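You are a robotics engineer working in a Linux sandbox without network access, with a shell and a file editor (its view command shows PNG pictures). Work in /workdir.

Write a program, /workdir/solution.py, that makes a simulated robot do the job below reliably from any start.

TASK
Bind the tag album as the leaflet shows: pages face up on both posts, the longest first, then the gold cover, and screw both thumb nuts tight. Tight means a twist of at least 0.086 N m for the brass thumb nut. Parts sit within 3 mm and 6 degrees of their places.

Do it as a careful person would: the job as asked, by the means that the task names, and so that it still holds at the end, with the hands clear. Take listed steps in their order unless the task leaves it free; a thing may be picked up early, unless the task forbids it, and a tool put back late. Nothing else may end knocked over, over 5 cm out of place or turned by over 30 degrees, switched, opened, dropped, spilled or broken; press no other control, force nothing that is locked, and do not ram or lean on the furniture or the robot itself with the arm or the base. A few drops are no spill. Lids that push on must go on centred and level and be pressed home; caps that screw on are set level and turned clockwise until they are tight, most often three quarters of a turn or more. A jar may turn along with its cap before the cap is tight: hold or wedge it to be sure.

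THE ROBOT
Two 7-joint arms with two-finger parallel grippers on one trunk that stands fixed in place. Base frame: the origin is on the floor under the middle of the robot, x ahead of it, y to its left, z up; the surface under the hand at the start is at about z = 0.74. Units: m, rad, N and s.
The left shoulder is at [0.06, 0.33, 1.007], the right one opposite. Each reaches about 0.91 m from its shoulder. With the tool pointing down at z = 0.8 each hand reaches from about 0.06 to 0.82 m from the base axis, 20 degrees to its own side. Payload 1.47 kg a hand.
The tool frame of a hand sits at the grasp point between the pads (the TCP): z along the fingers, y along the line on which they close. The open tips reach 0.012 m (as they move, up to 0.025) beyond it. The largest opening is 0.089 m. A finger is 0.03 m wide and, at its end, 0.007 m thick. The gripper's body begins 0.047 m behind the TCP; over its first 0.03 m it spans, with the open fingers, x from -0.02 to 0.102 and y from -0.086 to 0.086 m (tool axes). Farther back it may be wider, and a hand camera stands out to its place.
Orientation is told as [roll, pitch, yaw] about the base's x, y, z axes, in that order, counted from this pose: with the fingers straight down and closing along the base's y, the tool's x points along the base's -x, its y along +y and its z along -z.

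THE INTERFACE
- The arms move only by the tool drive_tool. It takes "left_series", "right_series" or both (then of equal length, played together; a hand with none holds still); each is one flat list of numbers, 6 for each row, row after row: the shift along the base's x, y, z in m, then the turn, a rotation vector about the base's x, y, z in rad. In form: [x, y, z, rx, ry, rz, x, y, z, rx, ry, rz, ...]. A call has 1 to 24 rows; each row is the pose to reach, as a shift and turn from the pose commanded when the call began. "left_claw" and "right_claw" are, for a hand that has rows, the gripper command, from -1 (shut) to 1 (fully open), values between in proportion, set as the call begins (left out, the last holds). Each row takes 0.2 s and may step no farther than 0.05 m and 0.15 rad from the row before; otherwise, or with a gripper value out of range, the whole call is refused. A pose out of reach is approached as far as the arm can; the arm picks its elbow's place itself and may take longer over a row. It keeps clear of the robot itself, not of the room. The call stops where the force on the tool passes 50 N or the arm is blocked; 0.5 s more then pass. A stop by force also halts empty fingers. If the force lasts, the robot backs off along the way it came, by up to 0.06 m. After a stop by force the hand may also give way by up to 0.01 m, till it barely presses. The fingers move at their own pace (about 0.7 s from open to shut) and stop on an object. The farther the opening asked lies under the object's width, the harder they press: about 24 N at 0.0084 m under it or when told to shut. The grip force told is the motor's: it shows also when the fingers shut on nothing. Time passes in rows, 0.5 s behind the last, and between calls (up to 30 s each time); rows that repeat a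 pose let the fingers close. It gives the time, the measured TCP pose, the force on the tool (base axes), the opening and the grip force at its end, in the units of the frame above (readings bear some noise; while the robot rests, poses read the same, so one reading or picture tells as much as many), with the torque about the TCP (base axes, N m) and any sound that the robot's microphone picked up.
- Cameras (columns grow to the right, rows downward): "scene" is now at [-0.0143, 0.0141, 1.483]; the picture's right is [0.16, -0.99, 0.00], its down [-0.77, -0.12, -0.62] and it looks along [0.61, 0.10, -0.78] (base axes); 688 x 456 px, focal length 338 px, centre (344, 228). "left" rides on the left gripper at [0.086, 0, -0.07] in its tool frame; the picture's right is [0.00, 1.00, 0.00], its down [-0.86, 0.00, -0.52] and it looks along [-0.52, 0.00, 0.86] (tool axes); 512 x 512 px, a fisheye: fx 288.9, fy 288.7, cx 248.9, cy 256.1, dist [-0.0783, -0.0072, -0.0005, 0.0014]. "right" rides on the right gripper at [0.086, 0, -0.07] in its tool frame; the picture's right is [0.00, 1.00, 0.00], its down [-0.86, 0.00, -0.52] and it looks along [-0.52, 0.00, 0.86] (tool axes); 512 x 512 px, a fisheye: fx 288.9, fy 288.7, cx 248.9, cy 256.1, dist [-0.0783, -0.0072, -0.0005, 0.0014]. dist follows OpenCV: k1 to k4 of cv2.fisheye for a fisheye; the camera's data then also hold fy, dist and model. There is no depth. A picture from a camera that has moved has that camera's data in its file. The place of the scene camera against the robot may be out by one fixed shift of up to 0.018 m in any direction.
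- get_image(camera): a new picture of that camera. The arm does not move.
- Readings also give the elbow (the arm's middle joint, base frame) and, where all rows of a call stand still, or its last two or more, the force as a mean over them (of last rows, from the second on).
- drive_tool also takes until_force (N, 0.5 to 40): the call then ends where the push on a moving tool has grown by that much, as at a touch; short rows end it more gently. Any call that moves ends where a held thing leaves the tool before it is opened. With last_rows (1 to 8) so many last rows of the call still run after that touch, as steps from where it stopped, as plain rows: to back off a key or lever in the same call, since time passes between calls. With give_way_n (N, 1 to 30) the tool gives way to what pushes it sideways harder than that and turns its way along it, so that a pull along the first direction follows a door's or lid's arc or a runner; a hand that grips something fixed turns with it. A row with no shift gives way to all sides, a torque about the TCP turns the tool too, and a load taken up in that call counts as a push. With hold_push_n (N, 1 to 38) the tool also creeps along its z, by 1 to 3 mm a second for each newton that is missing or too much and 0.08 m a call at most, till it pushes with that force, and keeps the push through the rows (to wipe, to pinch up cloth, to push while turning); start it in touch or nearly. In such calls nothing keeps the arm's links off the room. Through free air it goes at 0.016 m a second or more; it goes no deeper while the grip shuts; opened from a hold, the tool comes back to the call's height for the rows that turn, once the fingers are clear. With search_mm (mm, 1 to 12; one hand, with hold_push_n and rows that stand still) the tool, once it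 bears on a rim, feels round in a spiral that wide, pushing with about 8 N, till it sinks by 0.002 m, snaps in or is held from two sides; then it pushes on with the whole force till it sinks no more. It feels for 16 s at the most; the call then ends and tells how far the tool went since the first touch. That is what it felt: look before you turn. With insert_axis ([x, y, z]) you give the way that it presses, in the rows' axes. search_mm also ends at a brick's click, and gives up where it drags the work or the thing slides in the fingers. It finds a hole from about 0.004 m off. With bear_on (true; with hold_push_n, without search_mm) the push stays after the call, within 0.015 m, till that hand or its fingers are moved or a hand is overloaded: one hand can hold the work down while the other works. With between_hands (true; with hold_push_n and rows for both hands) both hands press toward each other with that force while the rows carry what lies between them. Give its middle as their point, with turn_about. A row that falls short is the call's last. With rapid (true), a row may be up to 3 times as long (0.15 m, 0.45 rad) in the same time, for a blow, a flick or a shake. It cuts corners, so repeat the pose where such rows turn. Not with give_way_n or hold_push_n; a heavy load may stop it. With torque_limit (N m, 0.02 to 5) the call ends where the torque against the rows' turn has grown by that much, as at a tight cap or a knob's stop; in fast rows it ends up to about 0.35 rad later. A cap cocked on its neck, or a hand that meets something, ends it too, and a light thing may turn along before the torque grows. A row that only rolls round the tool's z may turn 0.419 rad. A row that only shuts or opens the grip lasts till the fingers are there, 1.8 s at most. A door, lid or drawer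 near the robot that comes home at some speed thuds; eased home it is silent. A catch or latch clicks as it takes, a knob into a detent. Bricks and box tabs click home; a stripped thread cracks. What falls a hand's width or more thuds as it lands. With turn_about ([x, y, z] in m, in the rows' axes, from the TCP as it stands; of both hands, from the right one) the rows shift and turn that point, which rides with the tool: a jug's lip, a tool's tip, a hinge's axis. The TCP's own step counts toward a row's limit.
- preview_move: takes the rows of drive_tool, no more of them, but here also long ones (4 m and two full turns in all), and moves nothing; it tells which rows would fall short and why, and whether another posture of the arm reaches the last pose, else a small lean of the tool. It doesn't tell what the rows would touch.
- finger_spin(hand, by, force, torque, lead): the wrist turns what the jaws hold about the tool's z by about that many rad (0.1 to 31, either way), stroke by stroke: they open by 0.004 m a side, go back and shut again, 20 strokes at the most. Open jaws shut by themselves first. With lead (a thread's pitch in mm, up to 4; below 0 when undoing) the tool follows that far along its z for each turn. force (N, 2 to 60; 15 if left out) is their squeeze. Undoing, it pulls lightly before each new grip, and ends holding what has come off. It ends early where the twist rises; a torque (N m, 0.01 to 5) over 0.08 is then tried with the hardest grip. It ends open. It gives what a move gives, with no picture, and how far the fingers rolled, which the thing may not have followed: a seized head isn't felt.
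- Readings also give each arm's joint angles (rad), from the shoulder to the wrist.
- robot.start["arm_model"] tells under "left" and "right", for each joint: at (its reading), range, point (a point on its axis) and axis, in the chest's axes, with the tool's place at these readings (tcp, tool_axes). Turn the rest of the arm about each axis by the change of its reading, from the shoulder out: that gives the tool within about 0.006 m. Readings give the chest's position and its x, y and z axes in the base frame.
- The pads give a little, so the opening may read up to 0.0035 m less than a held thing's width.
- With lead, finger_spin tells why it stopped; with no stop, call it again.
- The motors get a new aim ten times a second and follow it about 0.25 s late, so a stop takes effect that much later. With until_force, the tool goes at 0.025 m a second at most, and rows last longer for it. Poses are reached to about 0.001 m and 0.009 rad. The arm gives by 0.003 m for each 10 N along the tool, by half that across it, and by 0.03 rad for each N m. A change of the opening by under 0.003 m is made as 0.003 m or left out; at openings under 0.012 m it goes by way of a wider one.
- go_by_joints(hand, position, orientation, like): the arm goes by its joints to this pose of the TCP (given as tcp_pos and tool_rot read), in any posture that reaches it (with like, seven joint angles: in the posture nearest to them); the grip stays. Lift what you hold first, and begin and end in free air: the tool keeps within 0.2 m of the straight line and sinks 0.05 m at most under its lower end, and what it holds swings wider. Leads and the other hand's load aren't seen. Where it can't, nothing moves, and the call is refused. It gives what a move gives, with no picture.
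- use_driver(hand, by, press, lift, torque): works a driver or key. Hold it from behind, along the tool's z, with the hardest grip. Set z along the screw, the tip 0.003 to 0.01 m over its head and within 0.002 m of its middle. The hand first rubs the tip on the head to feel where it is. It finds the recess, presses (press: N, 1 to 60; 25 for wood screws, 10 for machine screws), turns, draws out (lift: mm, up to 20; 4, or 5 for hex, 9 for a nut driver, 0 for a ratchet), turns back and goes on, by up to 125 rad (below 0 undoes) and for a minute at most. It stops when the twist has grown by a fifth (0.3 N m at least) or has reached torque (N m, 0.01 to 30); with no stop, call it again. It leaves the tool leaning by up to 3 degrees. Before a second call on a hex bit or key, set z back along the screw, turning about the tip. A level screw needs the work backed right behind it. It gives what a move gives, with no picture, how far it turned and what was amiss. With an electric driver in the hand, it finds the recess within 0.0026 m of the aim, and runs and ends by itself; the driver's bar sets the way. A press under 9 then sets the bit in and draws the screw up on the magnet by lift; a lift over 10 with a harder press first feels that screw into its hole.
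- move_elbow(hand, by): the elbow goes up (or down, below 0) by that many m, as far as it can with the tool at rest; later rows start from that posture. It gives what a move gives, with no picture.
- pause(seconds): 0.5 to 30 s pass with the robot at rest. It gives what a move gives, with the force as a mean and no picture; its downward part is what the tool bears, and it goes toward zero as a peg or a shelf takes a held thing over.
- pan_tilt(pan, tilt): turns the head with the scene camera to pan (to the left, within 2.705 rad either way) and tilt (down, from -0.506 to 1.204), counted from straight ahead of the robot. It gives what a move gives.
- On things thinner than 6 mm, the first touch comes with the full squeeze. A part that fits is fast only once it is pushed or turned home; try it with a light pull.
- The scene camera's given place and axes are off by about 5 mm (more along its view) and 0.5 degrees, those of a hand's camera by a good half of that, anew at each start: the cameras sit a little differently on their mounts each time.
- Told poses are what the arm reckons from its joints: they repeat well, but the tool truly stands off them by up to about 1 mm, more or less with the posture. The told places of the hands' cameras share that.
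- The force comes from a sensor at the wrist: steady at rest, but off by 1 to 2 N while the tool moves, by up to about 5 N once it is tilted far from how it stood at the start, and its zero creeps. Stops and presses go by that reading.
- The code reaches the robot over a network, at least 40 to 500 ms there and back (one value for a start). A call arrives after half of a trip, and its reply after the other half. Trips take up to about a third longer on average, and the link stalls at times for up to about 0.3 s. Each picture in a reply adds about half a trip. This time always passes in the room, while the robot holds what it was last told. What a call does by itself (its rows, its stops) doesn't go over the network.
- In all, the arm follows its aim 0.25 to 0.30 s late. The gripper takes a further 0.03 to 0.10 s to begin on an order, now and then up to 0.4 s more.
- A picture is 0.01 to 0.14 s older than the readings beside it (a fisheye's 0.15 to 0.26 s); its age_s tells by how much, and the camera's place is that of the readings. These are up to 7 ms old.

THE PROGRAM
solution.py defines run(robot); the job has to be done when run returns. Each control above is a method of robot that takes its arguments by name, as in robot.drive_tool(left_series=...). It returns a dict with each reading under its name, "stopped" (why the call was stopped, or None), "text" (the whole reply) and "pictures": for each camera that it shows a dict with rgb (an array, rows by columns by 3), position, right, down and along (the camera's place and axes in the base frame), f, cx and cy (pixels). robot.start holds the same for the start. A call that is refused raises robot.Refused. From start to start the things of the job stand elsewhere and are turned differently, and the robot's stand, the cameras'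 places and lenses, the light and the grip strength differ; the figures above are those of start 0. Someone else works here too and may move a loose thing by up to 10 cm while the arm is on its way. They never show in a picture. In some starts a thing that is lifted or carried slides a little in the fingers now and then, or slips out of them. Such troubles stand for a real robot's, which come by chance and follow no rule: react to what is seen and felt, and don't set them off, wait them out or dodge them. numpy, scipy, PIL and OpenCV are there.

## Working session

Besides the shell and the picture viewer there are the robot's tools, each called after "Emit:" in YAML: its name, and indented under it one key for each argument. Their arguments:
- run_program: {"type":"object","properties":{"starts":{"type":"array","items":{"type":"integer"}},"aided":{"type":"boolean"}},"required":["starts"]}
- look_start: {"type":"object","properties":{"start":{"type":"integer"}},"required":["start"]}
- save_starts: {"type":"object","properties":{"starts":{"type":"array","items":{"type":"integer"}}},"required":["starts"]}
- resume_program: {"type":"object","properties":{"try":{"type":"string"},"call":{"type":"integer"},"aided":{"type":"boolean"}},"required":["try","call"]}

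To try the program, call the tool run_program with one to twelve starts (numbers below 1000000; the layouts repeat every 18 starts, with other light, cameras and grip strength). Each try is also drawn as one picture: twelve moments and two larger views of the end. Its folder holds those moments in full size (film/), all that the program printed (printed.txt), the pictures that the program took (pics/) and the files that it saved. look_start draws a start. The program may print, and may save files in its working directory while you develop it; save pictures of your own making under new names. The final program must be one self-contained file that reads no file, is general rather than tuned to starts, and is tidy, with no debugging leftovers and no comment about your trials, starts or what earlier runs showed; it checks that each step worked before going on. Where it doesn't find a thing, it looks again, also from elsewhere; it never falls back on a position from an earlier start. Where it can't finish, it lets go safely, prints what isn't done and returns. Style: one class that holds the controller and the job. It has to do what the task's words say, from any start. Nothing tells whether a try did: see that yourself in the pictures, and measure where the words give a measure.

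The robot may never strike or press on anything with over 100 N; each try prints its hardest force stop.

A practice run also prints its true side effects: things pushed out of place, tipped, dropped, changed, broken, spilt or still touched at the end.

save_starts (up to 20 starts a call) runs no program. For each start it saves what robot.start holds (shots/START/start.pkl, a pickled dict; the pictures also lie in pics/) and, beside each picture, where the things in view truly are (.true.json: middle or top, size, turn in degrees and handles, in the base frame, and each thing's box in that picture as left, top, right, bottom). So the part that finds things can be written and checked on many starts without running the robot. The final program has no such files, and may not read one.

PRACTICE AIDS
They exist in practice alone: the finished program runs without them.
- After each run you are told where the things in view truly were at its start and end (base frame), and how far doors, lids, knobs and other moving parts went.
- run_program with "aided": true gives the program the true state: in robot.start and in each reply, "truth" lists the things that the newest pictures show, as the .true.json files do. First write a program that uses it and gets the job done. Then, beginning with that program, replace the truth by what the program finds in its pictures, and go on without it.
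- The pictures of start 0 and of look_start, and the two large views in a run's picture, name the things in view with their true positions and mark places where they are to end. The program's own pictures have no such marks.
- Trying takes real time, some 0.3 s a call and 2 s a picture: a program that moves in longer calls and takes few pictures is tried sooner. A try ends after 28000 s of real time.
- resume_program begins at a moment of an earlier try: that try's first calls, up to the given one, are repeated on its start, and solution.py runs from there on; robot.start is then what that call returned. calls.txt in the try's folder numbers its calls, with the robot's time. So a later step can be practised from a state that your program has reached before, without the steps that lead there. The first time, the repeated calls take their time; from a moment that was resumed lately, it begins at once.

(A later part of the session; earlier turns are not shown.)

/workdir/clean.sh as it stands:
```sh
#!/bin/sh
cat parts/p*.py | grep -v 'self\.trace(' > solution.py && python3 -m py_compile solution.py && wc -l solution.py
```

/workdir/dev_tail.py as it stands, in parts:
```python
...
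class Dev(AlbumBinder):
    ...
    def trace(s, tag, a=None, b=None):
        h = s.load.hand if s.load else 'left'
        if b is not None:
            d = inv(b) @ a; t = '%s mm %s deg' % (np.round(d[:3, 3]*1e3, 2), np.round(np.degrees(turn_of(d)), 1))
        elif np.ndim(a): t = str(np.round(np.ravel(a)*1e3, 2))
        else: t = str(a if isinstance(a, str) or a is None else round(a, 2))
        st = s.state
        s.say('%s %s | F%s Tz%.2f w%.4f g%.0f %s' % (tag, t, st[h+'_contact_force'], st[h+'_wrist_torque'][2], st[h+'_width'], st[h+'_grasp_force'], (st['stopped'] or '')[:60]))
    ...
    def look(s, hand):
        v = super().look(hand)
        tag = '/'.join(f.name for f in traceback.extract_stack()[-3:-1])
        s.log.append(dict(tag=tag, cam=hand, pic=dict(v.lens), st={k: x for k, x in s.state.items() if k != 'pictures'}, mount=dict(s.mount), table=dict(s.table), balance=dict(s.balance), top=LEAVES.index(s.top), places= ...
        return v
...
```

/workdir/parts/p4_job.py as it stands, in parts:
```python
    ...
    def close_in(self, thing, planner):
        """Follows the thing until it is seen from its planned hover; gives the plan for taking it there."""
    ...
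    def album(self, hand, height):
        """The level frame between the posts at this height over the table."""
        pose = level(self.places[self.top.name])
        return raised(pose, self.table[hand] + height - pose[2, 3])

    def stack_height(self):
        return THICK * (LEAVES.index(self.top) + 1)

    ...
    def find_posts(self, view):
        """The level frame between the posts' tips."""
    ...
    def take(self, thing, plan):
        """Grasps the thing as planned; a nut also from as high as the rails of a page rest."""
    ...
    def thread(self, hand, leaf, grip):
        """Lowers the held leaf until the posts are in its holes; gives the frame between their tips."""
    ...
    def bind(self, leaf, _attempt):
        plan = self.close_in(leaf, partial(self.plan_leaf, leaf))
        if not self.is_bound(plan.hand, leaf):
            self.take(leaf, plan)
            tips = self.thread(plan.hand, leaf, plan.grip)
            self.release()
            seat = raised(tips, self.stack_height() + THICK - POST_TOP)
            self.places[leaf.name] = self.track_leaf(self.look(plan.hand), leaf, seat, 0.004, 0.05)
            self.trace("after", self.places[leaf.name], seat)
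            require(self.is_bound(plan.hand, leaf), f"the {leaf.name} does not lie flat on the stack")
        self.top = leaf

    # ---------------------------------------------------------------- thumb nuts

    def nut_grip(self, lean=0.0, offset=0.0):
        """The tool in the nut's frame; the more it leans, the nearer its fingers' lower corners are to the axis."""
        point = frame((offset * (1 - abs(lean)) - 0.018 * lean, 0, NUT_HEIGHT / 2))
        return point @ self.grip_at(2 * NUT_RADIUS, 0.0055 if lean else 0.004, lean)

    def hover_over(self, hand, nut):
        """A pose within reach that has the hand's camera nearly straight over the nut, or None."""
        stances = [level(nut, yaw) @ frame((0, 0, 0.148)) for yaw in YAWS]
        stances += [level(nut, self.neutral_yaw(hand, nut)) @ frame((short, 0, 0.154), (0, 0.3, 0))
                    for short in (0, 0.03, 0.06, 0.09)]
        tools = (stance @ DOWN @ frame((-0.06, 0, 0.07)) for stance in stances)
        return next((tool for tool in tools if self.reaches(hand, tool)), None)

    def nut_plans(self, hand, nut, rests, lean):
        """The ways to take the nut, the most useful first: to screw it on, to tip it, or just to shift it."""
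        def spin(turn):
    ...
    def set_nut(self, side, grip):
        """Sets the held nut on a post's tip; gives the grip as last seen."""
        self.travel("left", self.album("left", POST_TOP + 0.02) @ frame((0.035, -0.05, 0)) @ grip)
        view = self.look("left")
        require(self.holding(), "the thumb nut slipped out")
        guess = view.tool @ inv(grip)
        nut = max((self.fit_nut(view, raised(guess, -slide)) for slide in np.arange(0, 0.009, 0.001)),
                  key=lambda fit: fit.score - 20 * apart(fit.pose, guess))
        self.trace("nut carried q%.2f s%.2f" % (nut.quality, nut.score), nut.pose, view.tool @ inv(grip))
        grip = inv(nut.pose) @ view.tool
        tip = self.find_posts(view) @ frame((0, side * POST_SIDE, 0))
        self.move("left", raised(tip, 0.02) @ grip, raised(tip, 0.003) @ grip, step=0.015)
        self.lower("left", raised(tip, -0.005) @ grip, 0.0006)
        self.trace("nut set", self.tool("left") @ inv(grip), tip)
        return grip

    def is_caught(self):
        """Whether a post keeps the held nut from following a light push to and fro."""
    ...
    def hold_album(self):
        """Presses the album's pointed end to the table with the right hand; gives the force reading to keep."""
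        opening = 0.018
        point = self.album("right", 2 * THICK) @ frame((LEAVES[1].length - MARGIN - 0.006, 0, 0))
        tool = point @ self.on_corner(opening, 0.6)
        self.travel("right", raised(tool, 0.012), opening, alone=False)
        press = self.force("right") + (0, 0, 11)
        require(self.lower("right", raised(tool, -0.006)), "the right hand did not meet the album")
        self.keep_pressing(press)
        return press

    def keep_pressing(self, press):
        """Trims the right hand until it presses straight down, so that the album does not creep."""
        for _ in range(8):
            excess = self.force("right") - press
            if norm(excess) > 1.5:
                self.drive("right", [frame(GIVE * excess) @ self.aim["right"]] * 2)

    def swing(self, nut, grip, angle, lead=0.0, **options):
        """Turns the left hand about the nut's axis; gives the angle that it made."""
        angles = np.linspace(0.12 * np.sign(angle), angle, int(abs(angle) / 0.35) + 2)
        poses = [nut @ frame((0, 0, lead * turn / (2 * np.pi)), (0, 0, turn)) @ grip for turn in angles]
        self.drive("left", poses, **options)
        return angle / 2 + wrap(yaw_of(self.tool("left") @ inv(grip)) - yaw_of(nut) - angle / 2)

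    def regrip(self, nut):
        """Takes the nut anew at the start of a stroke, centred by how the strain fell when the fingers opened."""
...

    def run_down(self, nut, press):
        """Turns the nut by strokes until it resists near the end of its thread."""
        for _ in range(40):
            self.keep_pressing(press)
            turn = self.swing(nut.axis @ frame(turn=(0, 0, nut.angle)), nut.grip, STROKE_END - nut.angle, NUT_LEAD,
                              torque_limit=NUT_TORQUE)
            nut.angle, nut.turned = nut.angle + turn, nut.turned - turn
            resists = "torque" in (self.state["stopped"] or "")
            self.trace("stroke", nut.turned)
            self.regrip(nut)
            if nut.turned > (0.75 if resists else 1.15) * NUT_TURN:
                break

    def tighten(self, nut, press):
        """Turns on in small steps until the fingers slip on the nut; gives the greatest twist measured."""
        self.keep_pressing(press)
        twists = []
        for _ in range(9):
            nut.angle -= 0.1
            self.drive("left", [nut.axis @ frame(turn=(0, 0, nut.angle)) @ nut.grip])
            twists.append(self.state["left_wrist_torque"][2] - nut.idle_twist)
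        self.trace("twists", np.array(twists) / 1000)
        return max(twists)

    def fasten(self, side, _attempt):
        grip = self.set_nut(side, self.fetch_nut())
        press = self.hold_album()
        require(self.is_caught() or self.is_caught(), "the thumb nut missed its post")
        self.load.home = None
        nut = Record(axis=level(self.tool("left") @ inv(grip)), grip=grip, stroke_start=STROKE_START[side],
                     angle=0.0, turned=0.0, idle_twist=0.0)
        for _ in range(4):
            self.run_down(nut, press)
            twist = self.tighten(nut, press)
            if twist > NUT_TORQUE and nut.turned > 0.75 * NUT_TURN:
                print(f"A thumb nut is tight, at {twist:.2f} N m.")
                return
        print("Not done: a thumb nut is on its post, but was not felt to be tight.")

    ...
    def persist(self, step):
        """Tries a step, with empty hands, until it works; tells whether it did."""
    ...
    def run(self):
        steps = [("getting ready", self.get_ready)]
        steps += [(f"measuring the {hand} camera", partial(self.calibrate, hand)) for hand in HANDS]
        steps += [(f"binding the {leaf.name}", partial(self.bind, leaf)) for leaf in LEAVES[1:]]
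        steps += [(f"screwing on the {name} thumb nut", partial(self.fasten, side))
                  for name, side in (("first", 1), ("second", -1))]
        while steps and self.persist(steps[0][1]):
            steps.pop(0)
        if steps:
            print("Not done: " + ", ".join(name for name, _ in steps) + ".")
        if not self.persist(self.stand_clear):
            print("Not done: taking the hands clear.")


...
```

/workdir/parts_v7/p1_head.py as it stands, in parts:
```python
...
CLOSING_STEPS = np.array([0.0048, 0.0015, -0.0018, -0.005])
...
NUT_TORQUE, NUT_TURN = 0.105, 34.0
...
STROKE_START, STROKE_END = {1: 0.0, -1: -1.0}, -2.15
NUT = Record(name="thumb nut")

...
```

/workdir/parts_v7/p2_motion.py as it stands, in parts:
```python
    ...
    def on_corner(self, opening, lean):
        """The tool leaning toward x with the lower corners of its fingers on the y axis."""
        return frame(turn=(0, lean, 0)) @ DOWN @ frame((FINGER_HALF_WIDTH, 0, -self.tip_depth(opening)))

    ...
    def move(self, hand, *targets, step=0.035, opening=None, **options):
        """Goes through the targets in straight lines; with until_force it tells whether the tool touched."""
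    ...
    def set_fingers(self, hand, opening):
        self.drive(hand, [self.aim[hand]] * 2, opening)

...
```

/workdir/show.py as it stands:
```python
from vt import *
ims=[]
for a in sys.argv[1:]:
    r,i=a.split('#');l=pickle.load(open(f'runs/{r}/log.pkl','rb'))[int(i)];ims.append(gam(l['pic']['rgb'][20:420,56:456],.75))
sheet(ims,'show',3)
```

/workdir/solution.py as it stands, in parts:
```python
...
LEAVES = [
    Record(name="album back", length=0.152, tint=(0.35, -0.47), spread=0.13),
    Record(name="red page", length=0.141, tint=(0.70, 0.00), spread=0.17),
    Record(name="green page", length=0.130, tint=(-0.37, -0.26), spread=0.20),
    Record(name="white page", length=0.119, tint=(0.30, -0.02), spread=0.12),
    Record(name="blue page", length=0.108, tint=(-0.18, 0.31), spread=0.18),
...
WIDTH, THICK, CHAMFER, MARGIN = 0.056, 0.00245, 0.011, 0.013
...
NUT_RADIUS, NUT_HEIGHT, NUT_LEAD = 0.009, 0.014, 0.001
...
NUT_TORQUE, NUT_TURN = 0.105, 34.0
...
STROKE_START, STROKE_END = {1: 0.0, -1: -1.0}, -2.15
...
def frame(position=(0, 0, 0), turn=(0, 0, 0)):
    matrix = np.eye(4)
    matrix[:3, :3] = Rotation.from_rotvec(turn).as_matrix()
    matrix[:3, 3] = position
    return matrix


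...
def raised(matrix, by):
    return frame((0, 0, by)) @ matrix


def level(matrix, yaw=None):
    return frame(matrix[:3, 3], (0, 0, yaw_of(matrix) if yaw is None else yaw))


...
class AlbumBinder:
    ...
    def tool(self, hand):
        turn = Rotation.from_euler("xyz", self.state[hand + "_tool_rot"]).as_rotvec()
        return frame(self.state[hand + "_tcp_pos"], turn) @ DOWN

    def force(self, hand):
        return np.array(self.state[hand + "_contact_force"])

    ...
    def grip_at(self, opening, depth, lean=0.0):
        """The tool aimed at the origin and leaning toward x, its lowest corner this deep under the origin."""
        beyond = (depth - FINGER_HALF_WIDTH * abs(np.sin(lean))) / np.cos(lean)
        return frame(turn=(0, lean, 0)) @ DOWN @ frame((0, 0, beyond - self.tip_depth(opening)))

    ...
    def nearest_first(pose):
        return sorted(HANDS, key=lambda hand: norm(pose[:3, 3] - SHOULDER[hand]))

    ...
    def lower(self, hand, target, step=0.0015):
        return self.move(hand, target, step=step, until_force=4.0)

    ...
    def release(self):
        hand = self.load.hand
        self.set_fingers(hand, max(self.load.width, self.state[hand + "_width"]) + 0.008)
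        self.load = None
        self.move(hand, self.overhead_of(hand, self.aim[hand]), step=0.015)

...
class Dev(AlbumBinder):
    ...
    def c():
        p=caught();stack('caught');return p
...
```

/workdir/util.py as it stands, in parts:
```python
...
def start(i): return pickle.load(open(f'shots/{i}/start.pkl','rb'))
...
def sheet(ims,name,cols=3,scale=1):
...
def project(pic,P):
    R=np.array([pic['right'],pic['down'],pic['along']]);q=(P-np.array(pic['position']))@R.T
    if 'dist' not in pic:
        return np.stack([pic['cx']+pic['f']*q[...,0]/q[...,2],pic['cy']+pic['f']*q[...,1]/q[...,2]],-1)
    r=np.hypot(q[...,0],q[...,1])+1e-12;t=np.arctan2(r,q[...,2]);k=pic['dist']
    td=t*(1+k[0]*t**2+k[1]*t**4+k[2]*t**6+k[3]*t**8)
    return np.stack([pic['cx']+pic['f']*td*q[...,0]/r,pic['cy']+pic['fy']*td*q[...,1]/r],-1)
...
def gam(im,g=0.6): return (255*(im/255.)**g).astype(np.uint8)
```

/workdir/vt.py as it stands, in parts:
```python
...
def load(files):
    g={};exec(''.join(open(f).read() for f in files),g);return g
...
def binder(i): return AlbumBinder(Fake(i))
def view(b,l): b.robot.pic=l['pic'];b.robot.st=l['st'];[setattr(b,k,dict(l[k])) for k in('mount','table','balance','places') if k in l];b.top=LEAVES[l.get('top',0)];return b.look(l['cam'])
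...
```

```bash
cd /workdir
rm -rf parts_v8 && cp -r parts parts_v8 && python3 - <<'E'
p='parts/p4_job.py';s=open(p).read()
old='''        self.top = leaf

    # ---------------------------------------------------------------- thumb nuts
'''
new='''        self.top = leaf

    def plan_squaring(self, view=None):
        """A hand and its grip across all leaves of the stack, down to the table."""
        middle = np.array([self.top.length - MARGIN - 0.005, 0, 0])
        hand = view.hand if view else self.nearest_first(self.places[self.top.name] @ frame(middle))[0]
        cover = self.places[self.top.name] = self.album(hand, self.stack_height())
        grip = frame(middle) @ self.grip_at(WIDTH, self.stack_height() + 0.0012)
        return Record(hand=hand, grip=grip, hover=raised(cover @ grip, 0.06), middle=middle,
                      width=WIDTH, opening=WIDTH + 0.022)

    def square_up(self, _attempt):
        """Pinches the stack by its sides until it is as narrow as one leaf, since the holes have play."""
        self.fumbles = 0
        self.take(self.top, self.close_in(self.top, self.plan_squaring))
        self.release()

    # ---------------------------------------------------------------- thumb nuts
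'''
assert s.count(old)==1;s=s.replace(old,new)
old='''                  for name, side in (("first", 1), ("second", -1))]
'''
assert s.count(old)==1;s=s.replace(old,old+'''        steps += [("squaring the stack", self.square_up)]
''')
if not s.startswith('\n'): s='\n'+s
open(p,'w').write(s)
E
head -3 parts/p4_job.py
cat > multi.py <<'E'
"""usage: multi.py body.py run:log_index:call:mode ... -> one solution.py that picks its state by the resumed time"""
from vt import *
S=[]
for a in sys.argv[2:]:
    run,i,call,mode=a.split(':');lr,cr=(run.split('/')*2)[:2]
    l=pickle.load(open(f'runs/{lr}/log.pkl','rb'))[int(i)];b=binder(int(lr.split('start')[1]));v=view(b,l)
    if 'set_nut' in l['tag']: b.find_posts(v)
    t=float(open(f'runs/{cr}/calls.txt').read().splitlines()[int(call)-1].split()[1]);print(run,l['tag'],l['st']['time'],t)
    S.append((t,mode,{k:{x:(y.tolist() if hasattr(y,'tolist') else y) for x,y in getattr(b,k).items()} for k in('mount','table','balance','places')}))
src=''.join(open(f).read() for f in sorted(glob.glob('parts/p*.py'))+['dev_tail.py'])+f'''
STS={S!r}
def run(robot):
    s=Dev(robot);_,mode,ST=min(STS,key=lambda e:abs(e[0]-robot.start['time']))
    for k,v in ST.items(): setattr(s,k,{{a:(np.array(b,np.float32 if k=='balance' else float) if isinstance(b,list) else b) for a,b in v.items()}})
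    s.top=LEAVES[6]
    try: body(s,mode)
    finally:
        pickle.dump(s.log, open('log.pkl', 'wb')); open('trace.txt', 'w').write('\\n'.join(s.lines)+'\\n')
'''+open(sys.argv[1]).read()
open('solution.py','w').write(src);compile(src,'s','exec')
E
cat > e17.py <<'E'
def body(s,mode):
    if mode=='square':
        print('squared',s.persist(s.square_up));s.look(s.log[-1]['cam']);s.persist(s.stand_clear);return
    s.load=Record(hand='left',width=.018,home=None,tries=0)
    t0=s.tool('left')
    for k in range(2):
        r=s.lower('left',raised(t0,-0.004-.002*k),0.0006)
        print('lower',r,np.round((s.tool('left')-t0)[:3,3]*1e3,1),s.force('left'))
    press=s.hold_album();s.is_caught();print(s.lines[-1][:60])
    grip=s.nut_grip();axis=level(s.tool('left')@inv(grip));s.keep_pressing(press)
    print('stroke',round(s.swing(axis,grip,STROKE_END,NUT_LEAD,torque_limit=NUT_TORQUE),2),(s.state['stopped'] or '')[:70])
E
python3 - <<'E'
import pickle
for r in('046_start147','031_start146','031_start150','046_start159','046_start173'):
    L=pickle.load(open(f'runs/{r}/log.pkl','rb'));C=[l.split() for l in open(f'runs/{r}/calls.txt')]
    T=[float(l[:7]) for l in open(f'runs/{r}/trace.txt') if l[7:].startswith('nut set')]
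    I=[i for i,l in enumerate(L) if 'set_nut' in l['tag']]
    print(r,[(i,min(C,key=lambda c:abs(float(c[1])-t))[:2],t) for i,t in zip(I,T)],len(L))
E
tail -2 runs/045_start173/calls.txt
```

```text
    # ---------------------------------------------------------------- finding things

046_start147 [(44, ['192', '363.0'], 363.0), (60, ['321', '578.5'], 578.5)] 77
031_start146 [(48, ['228', '431.8'], 431.8), (56, ['365', '687.0'], 687.0)] 57
031_start150 [(48, ['223', '394.3'], 394.3), (71, ['420', '742.3'], 742.3)] 72
046_start159 [(44, ['192', '354.4'], 354.4), (60, ['315', '559.7'], 559.7), (69, ['360', '641.3'], 641.3)] 85
046_start173 [(45, ['204', '375.2'], 375.2), (61, ['330', '572.4'], 572.4)] 77
467 797.0 s drive_tool
468 801.1 s drive_tool
```

```bash
cd /workdir && grep -c "def square_up" parts/p4_job.py && python3 multi.py e17.py 046_start147:60:321:seat 031_start146:56:365:seat 031_start150:48:223:seat 046_start159:60:315:seat 046_start173/045_start173:76:468:square
```

```text
1
046_start147 fasten/set_nut 572.8 578.5
031_start146 fasten/set_nut 681.0 687.0
031_start150 fasten/set_nut 387.6 394.3
046_start159 fasten/set_nut 553.7 559.7
046_start173/045_start173 stack after tighten 787.8 801.1
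```

Emit:
resume_program:
  try: "045_start173"
  call: 468

```text
start 173: the program ran to its end; ended at 1405 s after 256 calls; force stops 0; side effects: none; picture: runs/047_start173/film.png
truly, at the start (base frame, m): album back middle [0.602, 0.001, 0.751], turned -71.0 degrees; red album page middle [0.518, -0.178, 0.757], turned -92.0 degrees; green album page middle [0.732, 0.147, 0.757], turned -100.0 degrees; white album page middle [0.563, 0.178, 0.757], turned -100.0 degrees; blue album page middle [0.69, -0.183, 0.757], turned -92.0 degrees; pink album page middle [0.648, 0.162, 0.757], turned -100.0 degrees; gold album cover middle [0.604, -0.181, 0.757], turned -92.0 degrees; brass thumb nut middle [0.474, 0.054, 0.747], turned -32.0 degrees; brass thumb nut middle [0.831, 0.218, 0.747], turned -27.0 degrees; page rest middle [0.648, 0.162, 0.748], turned -100.0 degrees; white joy topper middle [0.555, -0.34, 0.765], turned -90.0 degrees; page rest middle [0.604, -0.181, 0.748], turned -92.0 degrees; silver jewel middle [0.63, -0.38, 0.765], turned -90.0 degrees; rainbow trimmings board middle [0.64, -0.34, 0.751], turned -90.0 degrees; thick rainbow tag middle [0.705, -0.307, 0.763], turned -90.0 degrees; berry sprig middle [0.685, -0.379, 0.765], turned -90.0 degrees
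truly, at the end (base frame, m): album back middle [0.587, 0.006, 0.751], turned -84.0 degrees; red album page middle [0.589, 0.011, 0.744], turned -82.0 degrees; green album page middle [0.587, 0.017, 0.746], turned -83.0 degrees; white album page middle [0.587, 0.022, 0.749], turned -82.0 degrees; blue album page middle [0.586, 0.028, 0.751], turned -83.0 degrees; pink album page middle [0.585, 0.033, 0.753], turned -82.0 degrees; gold album cover middle [0.583, 0.038, 0.756], turned -85.0 degrees; brass thumb nut middle [0.564, 0.067, 0.764], turned 177.0 degrees; brass thumb nut middle [0.597, 0.07, 0.764], turned -159.0 degrees; white joy topper middle [0.555, -0.34, 0.765], turned -90.0 degrees; silver jewel middle [0.63, -0.38, 0.765], turned -90.0 degrees; rainbow trimmings board middle [0.64, -0.34, 0.751], turned -90.0 degrees; berry sprig middle [0.685, -0.379, 0.765], turned -90.0 degrees; thick rainbow tag middle [0.705, -0.307, 0.763], turned -90.0 degrees; page rest middle [0.648, 0.162, 0.748], turned -100.0 degrees; page rest middle [0.604, -0.181, 0.748], turned -92.0 degrees
Setback: the grasp missed.
Setback: the grasp missed.
Setback: the grasp missed.
Setback: the grasp missed.
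Setback: the grasp missed.
Setback: the grasp missed.
Setback: the grasp missed.
Setback: the grasp missed.
Setback: the grasp missed.
Setback: the grasp missed.
Setback: the grasp missed.
Setback: the grasp missed.
squared False
```

Emit:
resume_program:
  try: "046_start147"
  call: 321

```text
start 147: the program ran to its end; ended at 604 s after 14 calls; force stops 0; side effects: album red is still touched; album nut is still touched; picture: runs/048_start147/film.png
truly, at the start (base frame, m): album back middle [0.585, 0.019, 0.751], turned -102.0 degrees; red album page middle [0.55, -0.173, 0.757], turned -95.0 degrees; green album page middle [0.651, 0.189, 0.757], turned -82.0 degrees; white album page middle [0.481, 0.166, 0.757], turned -82.0 degrees; blue album page middle [0.721, -0.187, 0.757], turned -95.0 degrees; pink album page middle [0.566, 0.177, 0.757], turned -82.0 degrees; gold album cover middle [0.636, -0.18, 0.757], turned -95.0 degrees; brass thumb nut middle [0.667, 0.06, 0.747], turned 154.0 degrees; brass thumb nut middle [0.513, 0.029, 0.747], turned -119.0 degrees; white joy topper middle [0.555, -0.34, 0.765], turned -90.0 degrees; page rest middle [0.636, -0.18, 0.748], turned -95.0 degrees; page rest middle [0.566, 0.177, 0.748], turned -82.0 degrees; rainbow trimmings board middle [0.64, -0.34, 0.751], turned -90.0 degrees; silver jewel middle [0.63, -0.38, 0.765], turned -90.0 degrees; thick rainbow tag middle [0.705, -0.307, 0.763], turned -90.0 degrees; berry sprig middle [0.685, -0.379, 0.765], turned -90.0 degrees
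truly, at the end (base frame, m): album back middle [0.582, 0.02, 0.751], turned -102.0 degrees; red album page middle [0.583, 0.026, 0.744], turned -101.0 degrees; green album page middle [0.584, 0.031, 0.746], turned -101.0 degrees; white album page middle [0.586, 0.037, 0.749], turned -101.0 degrees; blue album page middle [0.585, 0.043, 0.751], turned -103.0 degrees; pink album page middle [0.586, 0.048, 0.753], turned -103.0 degrees; gold album cover middle [0.588, 0.053, 0.756], turned -103.0 degrees; brass thumb nut middle [0.579, 0.086, 0.768], turned 28.0 degrees; brass thumb nut middle [0.612, 0.078, 0.764], turned 80.0 degrees; page rest middle [0.566, 0.177, 0.748], turned -82.0 degrees; page rest middle [0.636, -0.18, 0.748], turned -95.0 degrees; thick rainbow tag middle [0.705, -0.307, 0.763], turned -90.0 degrees; white joy topper middle [0.555, -0.34, 0.765], turned -90.0 degrees; rainbow trimmings board middle [0.64, -0.34, 0.751], turned -90.0 degrees; album leaflet middle [0.91, -0.014, 0.873], turned -93.0 degrees; silver jewel middle [0.63, -0.38, 0.765], turned -90.0 degrees
lower True [ 0.1 -0.1  0. ] [ 0.  -0.3 -0.2]
lower True [ 0.2 -0.2  0. ] [-0.2 -0.5 -0.2]
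 601.1 pushes [ 3.83 -1.54  0.21] | F[-0.4, 0.3, -0.5] Tz0.0
stroke -2.15
```

Emit:
resume_program:
  try: "031_start146"
  call: 365

```text
start 146: the program ran to its end; ended at 711 s after 14 calls; force stops 0; side effects: album red is still touched; album nut is still touched; picture: runs/049_start146/film.png
truly, at the start (base frame, m): album back middle [0.593, 0.024, 0.751], turned -114.0 degrees; red album page middle [0.481, -0.175, 0.757], turned -91.0 degrees; green album page middle [0.622, 0.199, 0.757], turned -87.0 degrees; white album page middle [0.45, 0.189, 0.757], turned -87.0 degrees; blue album page middle [0.653, -0.179, 0.757], turned -91.0 degrees; pink album page middle [0.536, 0.194, 0.757], turned -87.0 degrees; gold album cover middle [0.567, -0.177, 0.757], turned -91.0 degrees; brass thumb nut middle [0.375, 0.003, 0.747], turned 29.0 degrees; brass thumb nut middle [0.706, -0.008, 0.747], turned -177.0 degrees; page rest middle [0.536, 0.194, 0.748], turned -87.0 degrees; page rest middle [0.567, -0.177, 0.748], turned -91.0 degrees; white joy topper middle [0.505, -0.34, 0.765], turned -90.0 degrees
truly, at the end (base frame, m): album back middle [0.593, 0.026, 0.752], turned -114.0 degrees; red album page middle [0.596, 0.031, 0.744], turned -113.0 degrees; green album page middle [0.599, 0.036, 0.746], turned -113.0 degrees; white album page middle [0.6, 0.042, 0.749], turned -114.0 degrees; blue album page middle [0.603, 0.047, 0.751], turned -114.0 degrees; pink album page middle [0.604, 0.051, 0.754], turned -113.0 degrees; gold album cover middle [0.606, 0.057, 0.756], turned -113.0 degrees; brass thumb nut middle [0.634, 0.077, 0.765], turned -139.0 degrees; brass thumb nut middle [0.603, 0.091, 0.769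], turned 86.0 degrees; page rest middle [0.536, 0.194, 0.748], turned -87.0 degrees; page rest middle [0.567, -0.177, 0.748], turned -91.0 degrees; album leaflet middle [0.86, -0.064, 0.873], turned -87.0 degrees; thick rainbow tag middle [0.655, -0.307, 0.763], turned -90.0 degrees; rainbow trimmings board middle [0.59, -0.34, 0.751], turned -90.0 degrees; white joy topper middle [0.505, -0.34, 0.765], turned -90.0 degrees; silver jewel middle [0.58, -0.38, 0.765], turned -90.0 degrees
lower True [ 0.  -0.1  0. ] [ 0.1 -0.5  0.2]
lower True [ 0.  -0.1  0. ] [ 0.3 -0.5  0.7]
 708.4 pushes [-0.58 -2.71 -2.68] | F[-0.5, -2.7, -0.2] Tz0.
stroke -2.15
```

Emit:
resume_program:
  try: "046_start159"
  call: 315

```text
start 159: the program ran to its end; ended at 584 s after 14 calls; force stops 0; side effects: album red is still touched; album nut is still touched; picture: runs/050_start159/film.png
truly, at the start (base frame, m): album back middle [0.535, -0.055, 0.751], turned -105.0 degrees; red album page middle [0.454, -0.267, 0.757], turned -87.0 degrees; green album page middle [0.637, 0.104, 0.757], turned -92.0 degrees; white album page middle [0.465, 0.111, 0.757], turned -92.0 degrees; blue album page middle [0.626, -0.257, 0.757], turned -87.0 degrees; pink album page middle [0.551, 0.108, 0.757], turned -92.0 degrees; gold album cover middle [0.54, -0.262, 0.757], turned -87.0 degrees; brass thumb nut middle [0.636, 0.007, 0.747], turned -127.0 degrees; brass thumb nut middle [0.62, -0.062, 0.747], turned -88.0 degrees; page rest middle [0.54, -0.262, 0.748], turned -87.0 degrees; white joy topper middle [0.505, -0.44, 0.765], turned -90.0 degrees; rainbow trimmings board middle [0.59, -0.44, 0.751], turned -90.0 degrees; thick rainbow tag middle [0.655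, -0.407, 0.763], turned -90.0 degrees; silver jewel middle [0.58, -0.48, 0.765], turned -90.0 degrees; berry sprig middle [0.635, -0.48, 0.765], turned -90.0 degrees; fir sprig middle [0.69, -0.479, 0.765], turned -90.0 degrees
truly, at the end (base frame, m): album back middle [0.533, -0.054, 0.751], turned -104.0 degrees; red album page middle [0.536, -0.049, 0.744], turned -103.0 degrees; green album page middle [0.536, -0.044, 0.746], turned -104.0 degrees; white album page middle [0.538, -0.038, 0.749], turned -104.0 degrees; blue album page middle [0.537, -0.032, 0.751], turned -106.0 degrees; pink album page middle [0.538, -0.027, 0.753], turned -106.0 degrees; gold album cover middle [0.539, -0.021, 0.756], turned -107.0 degrees; brass thumb nut middle [0.533, 0.015, 0.77], turned 94.0 degrees; brass thumb nut middle [0.565, 0.003, 0.764], turned 111.0 degrees; page rest middle [0.551, 0.108, 0.748], turned -92.0 degrees; page rest middle [0.54, -0.262, 0.748], turned -87.0 degrees; thick rainbow tag middle [0.655, -0.407, 0.763], turned -90.0 degrees; rainbow trimmings board middle [0.59, -0.44, 0.751], turned -90.0 degrees; album leaflet middle [0.87, -0.089, 0.873], turned -91.0 degrees; berry sprig middle [0.635, -0.48, 0.765], turned -90.0 degrees; fir sprig middle [0.69, -0.479, 0.765], turned -90.0 degrees
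lower True [0.1 0.  0. ] [-0.5 -0.8 -0.7]
lower True [ 0.2 -0.1  0. ] [-0.3 -0.8 -0.1]
 581.4 pushes [-0.58 -0.48 -0.68] | F[-0.7, -0.5, -1.1] Tz0.
stroke -2.15
```

```bash
cd /workdir; head -22 runs/047_start173/trace.txt | cut -c1-200; python3 show.py 047_start173#0 047_start173#4 047_start173#8; sed -n 465,490p runs/047_start173/calls.txt | awk '{printf "%s:%s:%s ", $1,$2,substr($4,1,5)}'
```

```text
 807.5 #0 note gold cover (array([0.5803, 0.0614, 0.7577]), array([-71.1,   1.2]))
 807.5 take gold cover right  x0.068 lean 0.00
 827.8 #0 SETBACK the grasp missed
 846.3 #3 note gold cover (array([0.5794, 0.0627, 0.7577]), array([-72.2,   0.1]))
 846.3 #3 note gold cover (array([0.5794, 0.0627, 0.7577]), array([-72.2,   0.1]))
 863.8 #4 note gold cover (array([0.5794, 0.0622, 0.7575]), array([-72.5,   1.2]))
 863.8 take gold cover right  x0.068 lean 0.00
 883.9 #4 SETBACK the grasp missed
 902.5 #7 note gold cover (array([0.5785, 0.0635, 0.7581]), array([-73.9,   0.4]))
 902.5 #7 note gold cover (array([0.5785, 0.0635, 0.7581]), array([-73.9,   0.4]))
 920.0 #8 note gold cover (array([0.579 , 0.063 , 0.7576]), array([-74.2,   1. ]))
 920.0 take gold cover right  x0.068 lean 0.00
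 939.3 #8 SETBACK the grasp missed
 957.2 #11 note gold cover (array([0.5781, 0.0643, 0.7576]), array([-75.2,   0.5]))
 957.2 #11 note gold cover (array([0.5781, 0.0643, 0.7576]), array([-75.2,   0.5]))
 975.0 #12 note gold cover (array([0.5789, 0.0633, 0.7578]), array([-75.7,   1. ]))
 975.0 take gold cover right  x0.068 lean 0.00
 994.6 #12 SETBACK the grasp missed
1012.4 #15 note gold cover (array([0.5781, 0.0647, 0.7577]), array([-76.9,   0.8]))
1012.4 #15 note gold cover (array([0.5781, 0.0647, 0.7577]), array([-76.9,   0.8]))
1030.0 #16 note gold cover (array([0.5784, 0.0639, 0.7577]), array([-77.2,   1.2]))
1030.0 take gold cover right  x0.068 lean 0.00
465:792.5:drive 466:793.5:drive 467:797.0:drive 468:801.1:drive 469:806.4:drive 470:807.5:pause 471:807.7:get_i 472:810.3:drive 473:812.4:drive 474:814.4:drive 475:816.0:drive 476:821.9:drive 477:827.8:drive 478:829.1:drive 479:830.4:drive 480:833.6:drive 481:834.8:pause 482:835.0:get_i 483:838.0:drive 484:841.5:drive 485:842.6:pause 486:842.8:get_i 487:845.2:drive 488:846.3:pause 489:846.5:get_i 490:857.6:drive 
```

View /workdir/my/show.png

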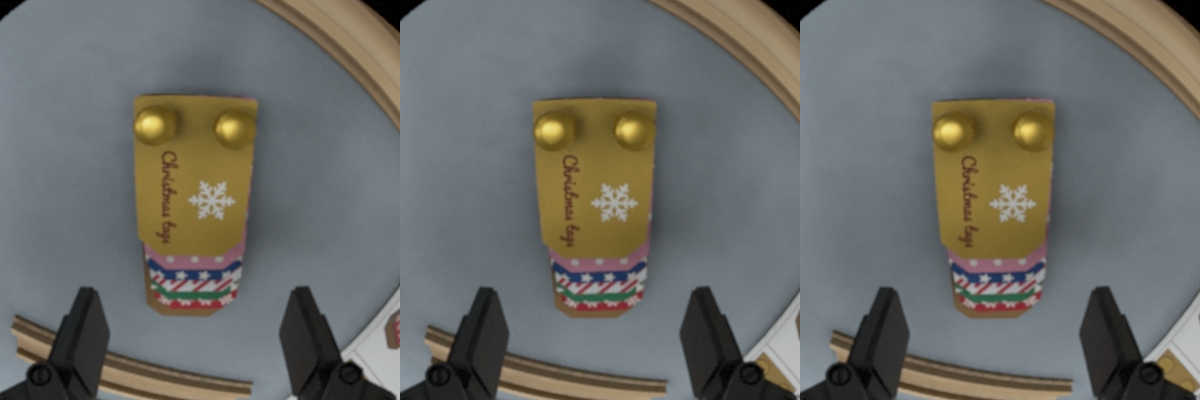

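```bash
cd /workdir; sed -n 186,232p runs/045_start173/calls.txt | awk '{printf "%s:%s:%s ", $1,$2,substr($4,1,5)}'; cat > solution.py <<'E'
def run(robot):
    s = robot.start
    print({k: s[k] for k in s if k.split('_', 1)[-1] in ('tcp_pos', 'contact_force', 'wrist_torque', 'width')}, (s['stopped'] or '')[:80])
E
```

```text
186:347.7:drive 187:351.4:drive 188:354.5:drive 189:356.3:drive 190:357.6:drive 191:362.8:drive 192:366.5:drive 193:367.7:pause 194:367.9:get_i 195:370.9:drive 196:373.0:drive 197:374.3:drive 198:375.4:pause 199:375.6:get_i 200:377.6:drive 201:378.8:pause 202:378.9:get_i 203:381.5:drive 204:385.0:drive 205:390.1:drive 206:393.1:drive 207:394.2:drive 208:395.3:drive 209:396.4:drive 210:397.5:drive 211:398.6:drive 212:400.0:drive 213:401.5:drive 214:403.0:drive 215:405.3:drive 216:406.6:drive 217:408.9:drive 218:410.1:drive 219:412.4:drive 220:413.7:drive 221:416.0:drive 222:417.3:drive 223:418.4:drive 224:419.4:drive 225:421.7:drive 226:423.0:drive 227:425.3:drive 228:426.6:drive 229:428.9:drive 230:430.1:drive 231:432.6:drive 232:433.9:drive 
```

Emit:
resume_program:
  try: "045_start173"
  call: 211

```text
start 173: the program ran to its end; ended at 399 s after 0 calls; force stops 0; side effects: album red is still touched; album nut is still touched; picture: runs/051_start173/film.png
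truly, at the start (base frame, m): album back middle [0.602, 0.001, 0.751], turned -71.0 degrees; red album page middle [0.518, -0.178, 0.757], turned -92.0 degrees; green album page middle [0.732, 0.147, 0.757], turned -100.0 degrees; white album page middle [0.563, 0.178, 0.757], turned -100.0 degrees; blue album page middle [0.69, -0.183, 0.757], turned -92.0 degrees; pink album page middle [0.648, 0.162, 0.757], turned -100.0 degrees; gold album cover middle [0.604, -0.181, 0.757], turned -92.0 degrees; brass thumb nut middle [0.474, 0.054, 0.747], turned -32.0 degrees; brass thumb nut middle [0.831, 0.218, 0.747], turned -27.0 degrees; page rest middle [0.648, 0.162, 0.748], turned -100.0 degrees; white joy topper middle [0.555, -0.34, 0.765], turned -90.0 degrees; page rest middle [0.604, -0.181, 0.748], turned -92.0 degrees; silver jewel middle [0.63, -0.38, 0.765], turned -90.0 degrees; rainbow trimmings board middle [0.64, -0.34, 0.751], turned -90.0 degrees; thick rainbow tag middle [0.705, -0.307, 0.763], turned -90.0 degrees; berry sprig middle [0.685, -0.379, 0.765], turned -90.0 degrees
truly, at the end (base frame, m): album back middle [0.601, 0.002, 0.751], turned -72.0 degrees; red album page middle [0.603, 0.009, 0.744], turned -69.0 degrees; green album page middle [0.601, 0.014, 0.746], turned -70.0 degrees; white album page middle [0.599, 0.019, 0.749], turned -69.0 degrees; blue album page middle [0.597, 0.024, 0.751], turned -70.0 degrees; pink album page middle [0.595, 0.029, 0.754], turned -70.0 degrees; gold album cover middle [0.592, 0.034, 0.756], turned -72.0 degrees; brass thumb nut middle [0.474, 0.054, 0.747], turned -32.0 degrees; brass thumb nut middle [0.598, 0.067, 0.769], turned -3.0 degrees; page rest middle [0.648, 0.162, 0.748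], turned -100.0 degrees; page rest middle [0.604, -0.181, 0.748], turned -92.0 degrees; thick rainbow tag middle [0.705, -0.307, 0.763], turned -90.0 degrees; album leaflet middle [0.895, -0.063, 0.873], turned -89.0 degrees; rainbow trimmings board middle [0.64, -0.34, 0.751], turned -90.0 degrees; white joy topper middle [0.555, -0.34, 0.765], turned -90.0 degrees; silver jewel middle [0.63, -0.38, 0.765], turned -90.0 degrees
{'left_tcp_pos': [0.5986, 0.0672, 0.7869], 'left_contact_force': [0.6, 0.3, -0.4], 'left_wrist_torque': [-0.02, -0.04, 0.01], 'left_width': 0.0176, 'right_tcp_pos': [0.6226, -0.0562, 0.7736], 'right_contact_force': [-0.9, -0.3, 9.8], 'right_wrist_torque': [0.02, 0.12, 0.03], 'right_width': 0.0183}
```

Emit:
resume_program:
  try: "045_start173"
  call: 218

```text
start 173: the program ran to its end; ended at 410 s after 0 calls; force stops 0; side effects: album red is still touched; album nut is still touched; picture: runs/052_start173/film.png
truly, at the start (base frame, m): album back middle [0.602, 0.001, 0.751], turned -71.0 degrees; red album page middle [0.518, -0.178, 0.757], turned -92.0 degrees; green album page middle [0.732, 0.147, 0.757], turned -100.0 degrees; white album page middle [0.563, 0.178, 0.757], turned -100.0 degrees; blue album page middle [0.69, -0.183, 0.757], turned -92.0 degrees; pink album page middle [0.648, 0.162, 0.757], turned -100.0 degrees; gold album cover middle [0.604, -0.181, 0.757], turned -92.0 degrees; brass thumb nut middle [0.474, 0.054, 0.747], turned -32.0 degrees; brass thumb nut middle [0.831, 0.218, 0.747], turned -27.0 degrees; page rest middle [0.648, 0.162, 0.748], turned -100.0 degrees; white joy topper middle [0.555, -0.34, 0.765], turned -90.0 degrees; page rest middle [0.604,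 -0.181, 0.748], turned -92.0 degrees; silver jewel middle [0.63, -0.38, 0.765], turned -90.0 degrees; rainbow trimmings board middle [0.64, -0.34, 0.751], turned -90.0 degrees; thick rainbow tag middle [0.705, -0.307, 0.763], turned -90.0 degrees; berry sprig middle [0.685, -0.379, 0.765], turned -90.0 degrees
truly, at the end (base frame, m): album back middle [0.601, 0.002, 0.751], turned -72.0 degrees; red album page middle [0.603, 0.008, 0.744], turned -69.0 degrees; green album page middle [0.601, 0.014, 0.746], turned -70.0 degrees; white album page middle [0.599, 0.019, 0.749], turned -69.0 degrees; blue album page middle [0.597, 0.024, 0.751], turned -70.0 degrees; pink album page middle [0.595, 0.029, 0.754], turned -70.0 degrees; gold album cover middle [0.592, 0.034, 0.756], turned -72.0 degrees; brass thumb nut middle [0.474, 0.054, 0.747], turned -32.0 degrees; brass thumb nut middle [0.598, 0.067, 0.768], turned -126.0 degrees; page rest middle [0.648, 0.162, 0.748], turned -100.0 degrees; page rest middle [0.604, -0.181, 0.748], turned -92.0 degrees; thick rainbow tag middle [0.705, -0.307, 0.763], turned -90.0 degrees; album leaflet middle [0.895, -0.063, 0.873], turned -89.0 degrees; rainbow trimmings board middle [0.64, -0.34, 0.751], turned -90.0 degrees; white joy topper middle [0.555, -0.34, 0.765], turned -90.0 degrees; berry sprig middle [0.685, -0.379, 0.765], turned -90.0 degrees
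{'left_tcp_pos': [0.5985, 0.0676, 0.79], 'left_contact_force': [0.6, 0.5, 0.3], 'left_wrist_torque': [0.0, -0.04, 0.01], 'left_width': 0.0176, 'right_tcp_pos': [0.6228, -0.0564, 0.7735], 'right_contact_force': [-0.8, -0.2, 9.8], 'right_wrist_torque': [0.03, 0.13, 0.01], 'right_width': 0.0183}
```

```bash
cd /workdir && cp parts_v8/* parts/ && python3 - <<'E'
p='parts/p4_job.py';s=open(p).read()
def sub(old,new):
    global s
    assert s.count(old)==1,old;s=s.replace(old,new)
if not s.startswith('\n'): s='\n'+s
sub('''        self.lower("left", raised(tip, -0.005) @ grip, 0.0006)
''','''        # The first touch may only be the rim of the nut's hole on the post's taper.
        for depth in (0.005, 0.007):
            self.lower("left", raised(tip, -depth) @ grip, 0.0006)
''')
sub("self.on_corner(opening, 0.6)","self.on_corner(opening, HOLD_LEAN)")
sub('''    def swing(self, nut''','''    def square_up(self):
        """Pinches the long leaves by their sides with the right hand; tells whether they came to lie flush."""
        tool = self.album("right", -0.0012) @ frame((PINCH_AT, 0, 0)) @ self.on_corner(WIDTH, HOLD_LEAN)
        clear = raised(self.aim["right"], 0.012)
        self.move("right", clear)
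        self.set_fingers("right", WIDTH + 0.028)
        self.lower("right", tool, 0.003)
        for opening in WIDTH + CLOSING_STEPS[:3]:
            self.set_fingers("right", opening)
            self.trace("pinch w%.4f F%s" % (self.state["right_width"], self.force("right")), self.tool("right"), tool)
        flush = self.state["right_width"] < WIDTH + 0.002 and self.tool("right")[2, 3] < tool[2, 3] + 0.003
        self.set_fingers("right", WIDTH + 0.014)
        self.move("right", clear, step=0.015)
        return flush

    def swing(self, nut''')
a=s.index("    def run_down(self");b=s.index("    def tighten(self")
print(s[a:b])
s=s[:a]+'''    def stroke(self, nut, press):
        """Turns the nut through one stroke and takes it anew; tells whether it resisted."""
        self.keep_pressing(press)
        turn = self.swing(nut.axis @ frame(turn=(0, 0, nut.angle)), nut.grip, STROKE_END - nut.angle, NUT_LEAD,
                          torque_limit=NUT_TORQUE)
        nut.angle, nut.turned = nut.angle + turn, nut.turned - turn
        resists = "torque" in (self.state["stopped"] or "")
        self.trace("stroke", nut.turned)
        self.regrip(nut)
        return resists

    def run_down(self, nut, press):
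        """Turns the nut by strokes until it resists near the end of its thread."""
        for _ in range(40):
            resists = self.stroke(nut, press)
            if nut.turned > (0.75 if resists else 1.15) * NUT_TURN:
                break

'''+s[b:]
sub('''        for _ in range(4):
            self.run_down(nut, press)
''','''        if side > 0:
            # The leaves can swing on the posts until the first nut clamps them.
            self.stroke(nut, press)
            if not (self.square_up() or self.square_up()):
                print("Not done: the leaves were not felt to lie flush.")
            press = self.hold_album()
        for _ in range(4):
            self.run_down(nut, press)
''')
open(p,'w').write(s)
p='parts/p1_head.py';s=open(p).read()
sub('''NUT = Record(name="thumb nut")''','''# The right hand steadies the album leaning away from the left one.
HOLD_LEAN, PINCH_AT = 0.6, 0.103
NUT = Record(name="thumb nut")''')
open(p,'w').write(s)
E
cat > e18.py <<'E'
def body(s,mode):
    s.load=Record(hand='left',width=.018,home=None,tries=0)
    s.aim['right']=raised(s.tool('right'),-0.003)
    print(s.square_up());s.hold_album()
    print('\n'.join(l[:175] for l in s.lines))
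E
python3 multi.py e18.py 046_start173/045_start173:46:218:x
```

```text
    def run_down(self, nut, press):
        """Turns the nut by strokes until it resists near the end of its thread."""
        for _ in range(40):
            self.keep_pressing(press)
            turn = self.swing(nut.axis @ frame(turn=(0, 0, nut.angle)), nut.grip, STROKE_END - nut.angle, NUT_LEAD,
                              torque_limit=NUT_TORQUE)
            nut.angle, nut.turned = nut.angle + turn, nut.turned - turn
            resists = "torque" in (self.state["stopped"] or "")
            self.trace("stroke", nut.turned)
            self.regrip(nut)
            if nut.turned > (0.75 if resists else 1.15) * NUT_TURN:
                break


046_start173/045_start173 stack held 390.2 410.1
```

Emit:
resume_program:
  try: "045_start173"
  call: 218

```text
start 173: the program ran to its end; ended at 433 s after 15 calls; force stops 0; side effects: album red is still touched; album nut is still touched; picture: runs/053_start173/film.png
truly, at the start (base frame, m): album back middle [0.602, 0.001, 0.751], turned -71.0 degrees; red album page middle [0.518, -0.178, 0.757], turned -92.0 degrees; green album page middle [0.732, 0.147, 0.757], turned -100.0 degrees; white album page middle [0.563, 0.178, 0.757], turned -100.0 degrees; blue album page middle [0.69, -0.183, 0.757], turned -92.0 degrees; pink album page middle [0.648, 0.162, 0.757], turned -100.0 degrees; gold album cover middle [0.604, -0.181, 0.757], turned -92.0 degrees; brass thumb nut middle [0.474, 0.054, 0.747], turned -32.0 degrees; brass thumb nut middle [0.831, 0.218, 0.747], turned -27.0 degrees; page rest middle [0.648, 0.162, 0.748], turned -100.0 degrees; white joy topper middle [0.555, -0.34, 0.765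], turned -90.0 degrees; page rest middle [0.604, -0.181, 0.748], turned -92.0 degrees; silver jewel middle [0.63, -0.38, 0.765], turned -90.0 degrees; rainbow trimmings board middle [0.64, -0.34, 0.751], turned -90.0 degrees; thick rainbow tag middle [0.705, -0.307, 0.763], turned -90.0 degrees; berry sprig middle [0.685, -0.379, 0.765], turned -90.0 degrees
truly, at the end (base frame, m): album back middle [0.603, 0.002, 0.751], turned -71.0 degrees; red album page middle [0.601, 0.008, 0.744], turned -71.0 degrees; green album page middle [0.599, 0.013, 0.746], turned -71.0 degrees; white album page middle [0.598, 0.018, 0.749], turned -71.0 degrees; blue album page middle [0.595, 0.023, 0.751], turned -72.0 degrees; pink album page middle [0.594, 0.028, 0.754], turned -71.0 degrees; gold album cover middle [0.591, 0.033, 0.756], turned -73.0 degrees; brass thumb nut middle [0.474, 0.054, 0.747], turned -32.0 degrees; brass thumb nut middle [0.598, 0.067, 0.768], turned -126.0 degrees; page rest middle [0.648, 0.162, 0.748], turned -100.0 degrees; page rest middle [0.604, -0.181, 0.748], turned -92.0 degrees; thick rainbow tag middle [0.705, -0.307, 0.763], turned -90.0 degrees; album leaflet middle [0.895, -0.063, 0.873], turned -89.0 degrees; rainbow trimmings board middle [0.64, -0.34, 0.751], turned -90.0 degrees; white joy topper middle [0.555, -0.34, 0.765], turned -90.0 degrees; berry sprig middle [0.685, -0.379, 0.765], turned -90.0 degrees
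True
 411.0    drive right gap [-2.3 -3.   3.3] {} F[0.3, -0.2, -0.8] None
 416.3 pinch w0.0612 F[ 0.5 -0.6 -0.1] [ 0.51  0.39 -0.4 ] mm [-0.2 -0.   0.3] deg | F[-0.1, 0.4, 0.5] Tz0.00 w0.0176 g28 
 418.3 pinch w0.0580 F[-0.1 -1.8  2.1] [ 0.58  0.74 -0.35] mm [-0.2 -0.   0.3] deg | F[-0.1, 0.4, 0.4] Tz0.01 w0.0176 g28 
 420.1 pinch w0.0560 F[-1.2 -2.8  3.7] [ 1.02  0.62 -0.53] mm [-0.2 -0.2  0.3] deg | F[-0.1, 0.5, 0.5] Tz0.00 w0.0176 g28 
 427.6    drive right gap [ 4.2 -0.1 -4.5] {'until_force': 4.0} F[0.8, -0.5, -0.2] stopped in row 11 (right hand): the force on the tool changed by as much as was asked; the c
```

```bash
cd /workdir; cat > t39.py <<'E'
import json,glob,cv2,numpy as np
from util import *
ims=[[],[]]
for s,a,b in((163,213,234),(166,211,232),(170,217,238),(171,351,372),(174,340,360)):
    P=[]
    for k,n in enumerate((a,b)):
        f=glob.glob(f'runs/045_start{s}/pics/{n:03d}_*.png')[0];p=json.load(open(f[:-3]+'json'));P.append(np.array(p['position']))
        im=gam(cv2.resize(cv2.imread(f)[0:400,56:456,::-1],(250,250),interpolation=cv2.INTER_AREA),.75).copy();cv2.putText(im,f'{s} #{n}',(5,20),0,.6,(255,255,0),2);ims[k].append(im)
    print(s,P[0][:2],P[1][:2],'hover moved %.0f mm'%(1e3*np.linalg.norm((P[1]-P[0])[:2])))
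sheet(ims[0]+ims[1],'o',5)
E
python3 t39.py
```

```text
163 [0.4774 0.0641] [0.5137 0.0132] hover moved 63 mm
166 [0.4812 0.047 ] [0.5433 0.0363] hover moved 63 mm
170 [0.522  0.0153] [ 0.5146 -0.0408] hover moved 57 mm
171 [ 0.6766 -0.1685] [ 0.5848 -0.1969] hover moved 96 mm
174 [0.3993 0.1535] [0.3211 0.166 ] hover moved 79 mm
```

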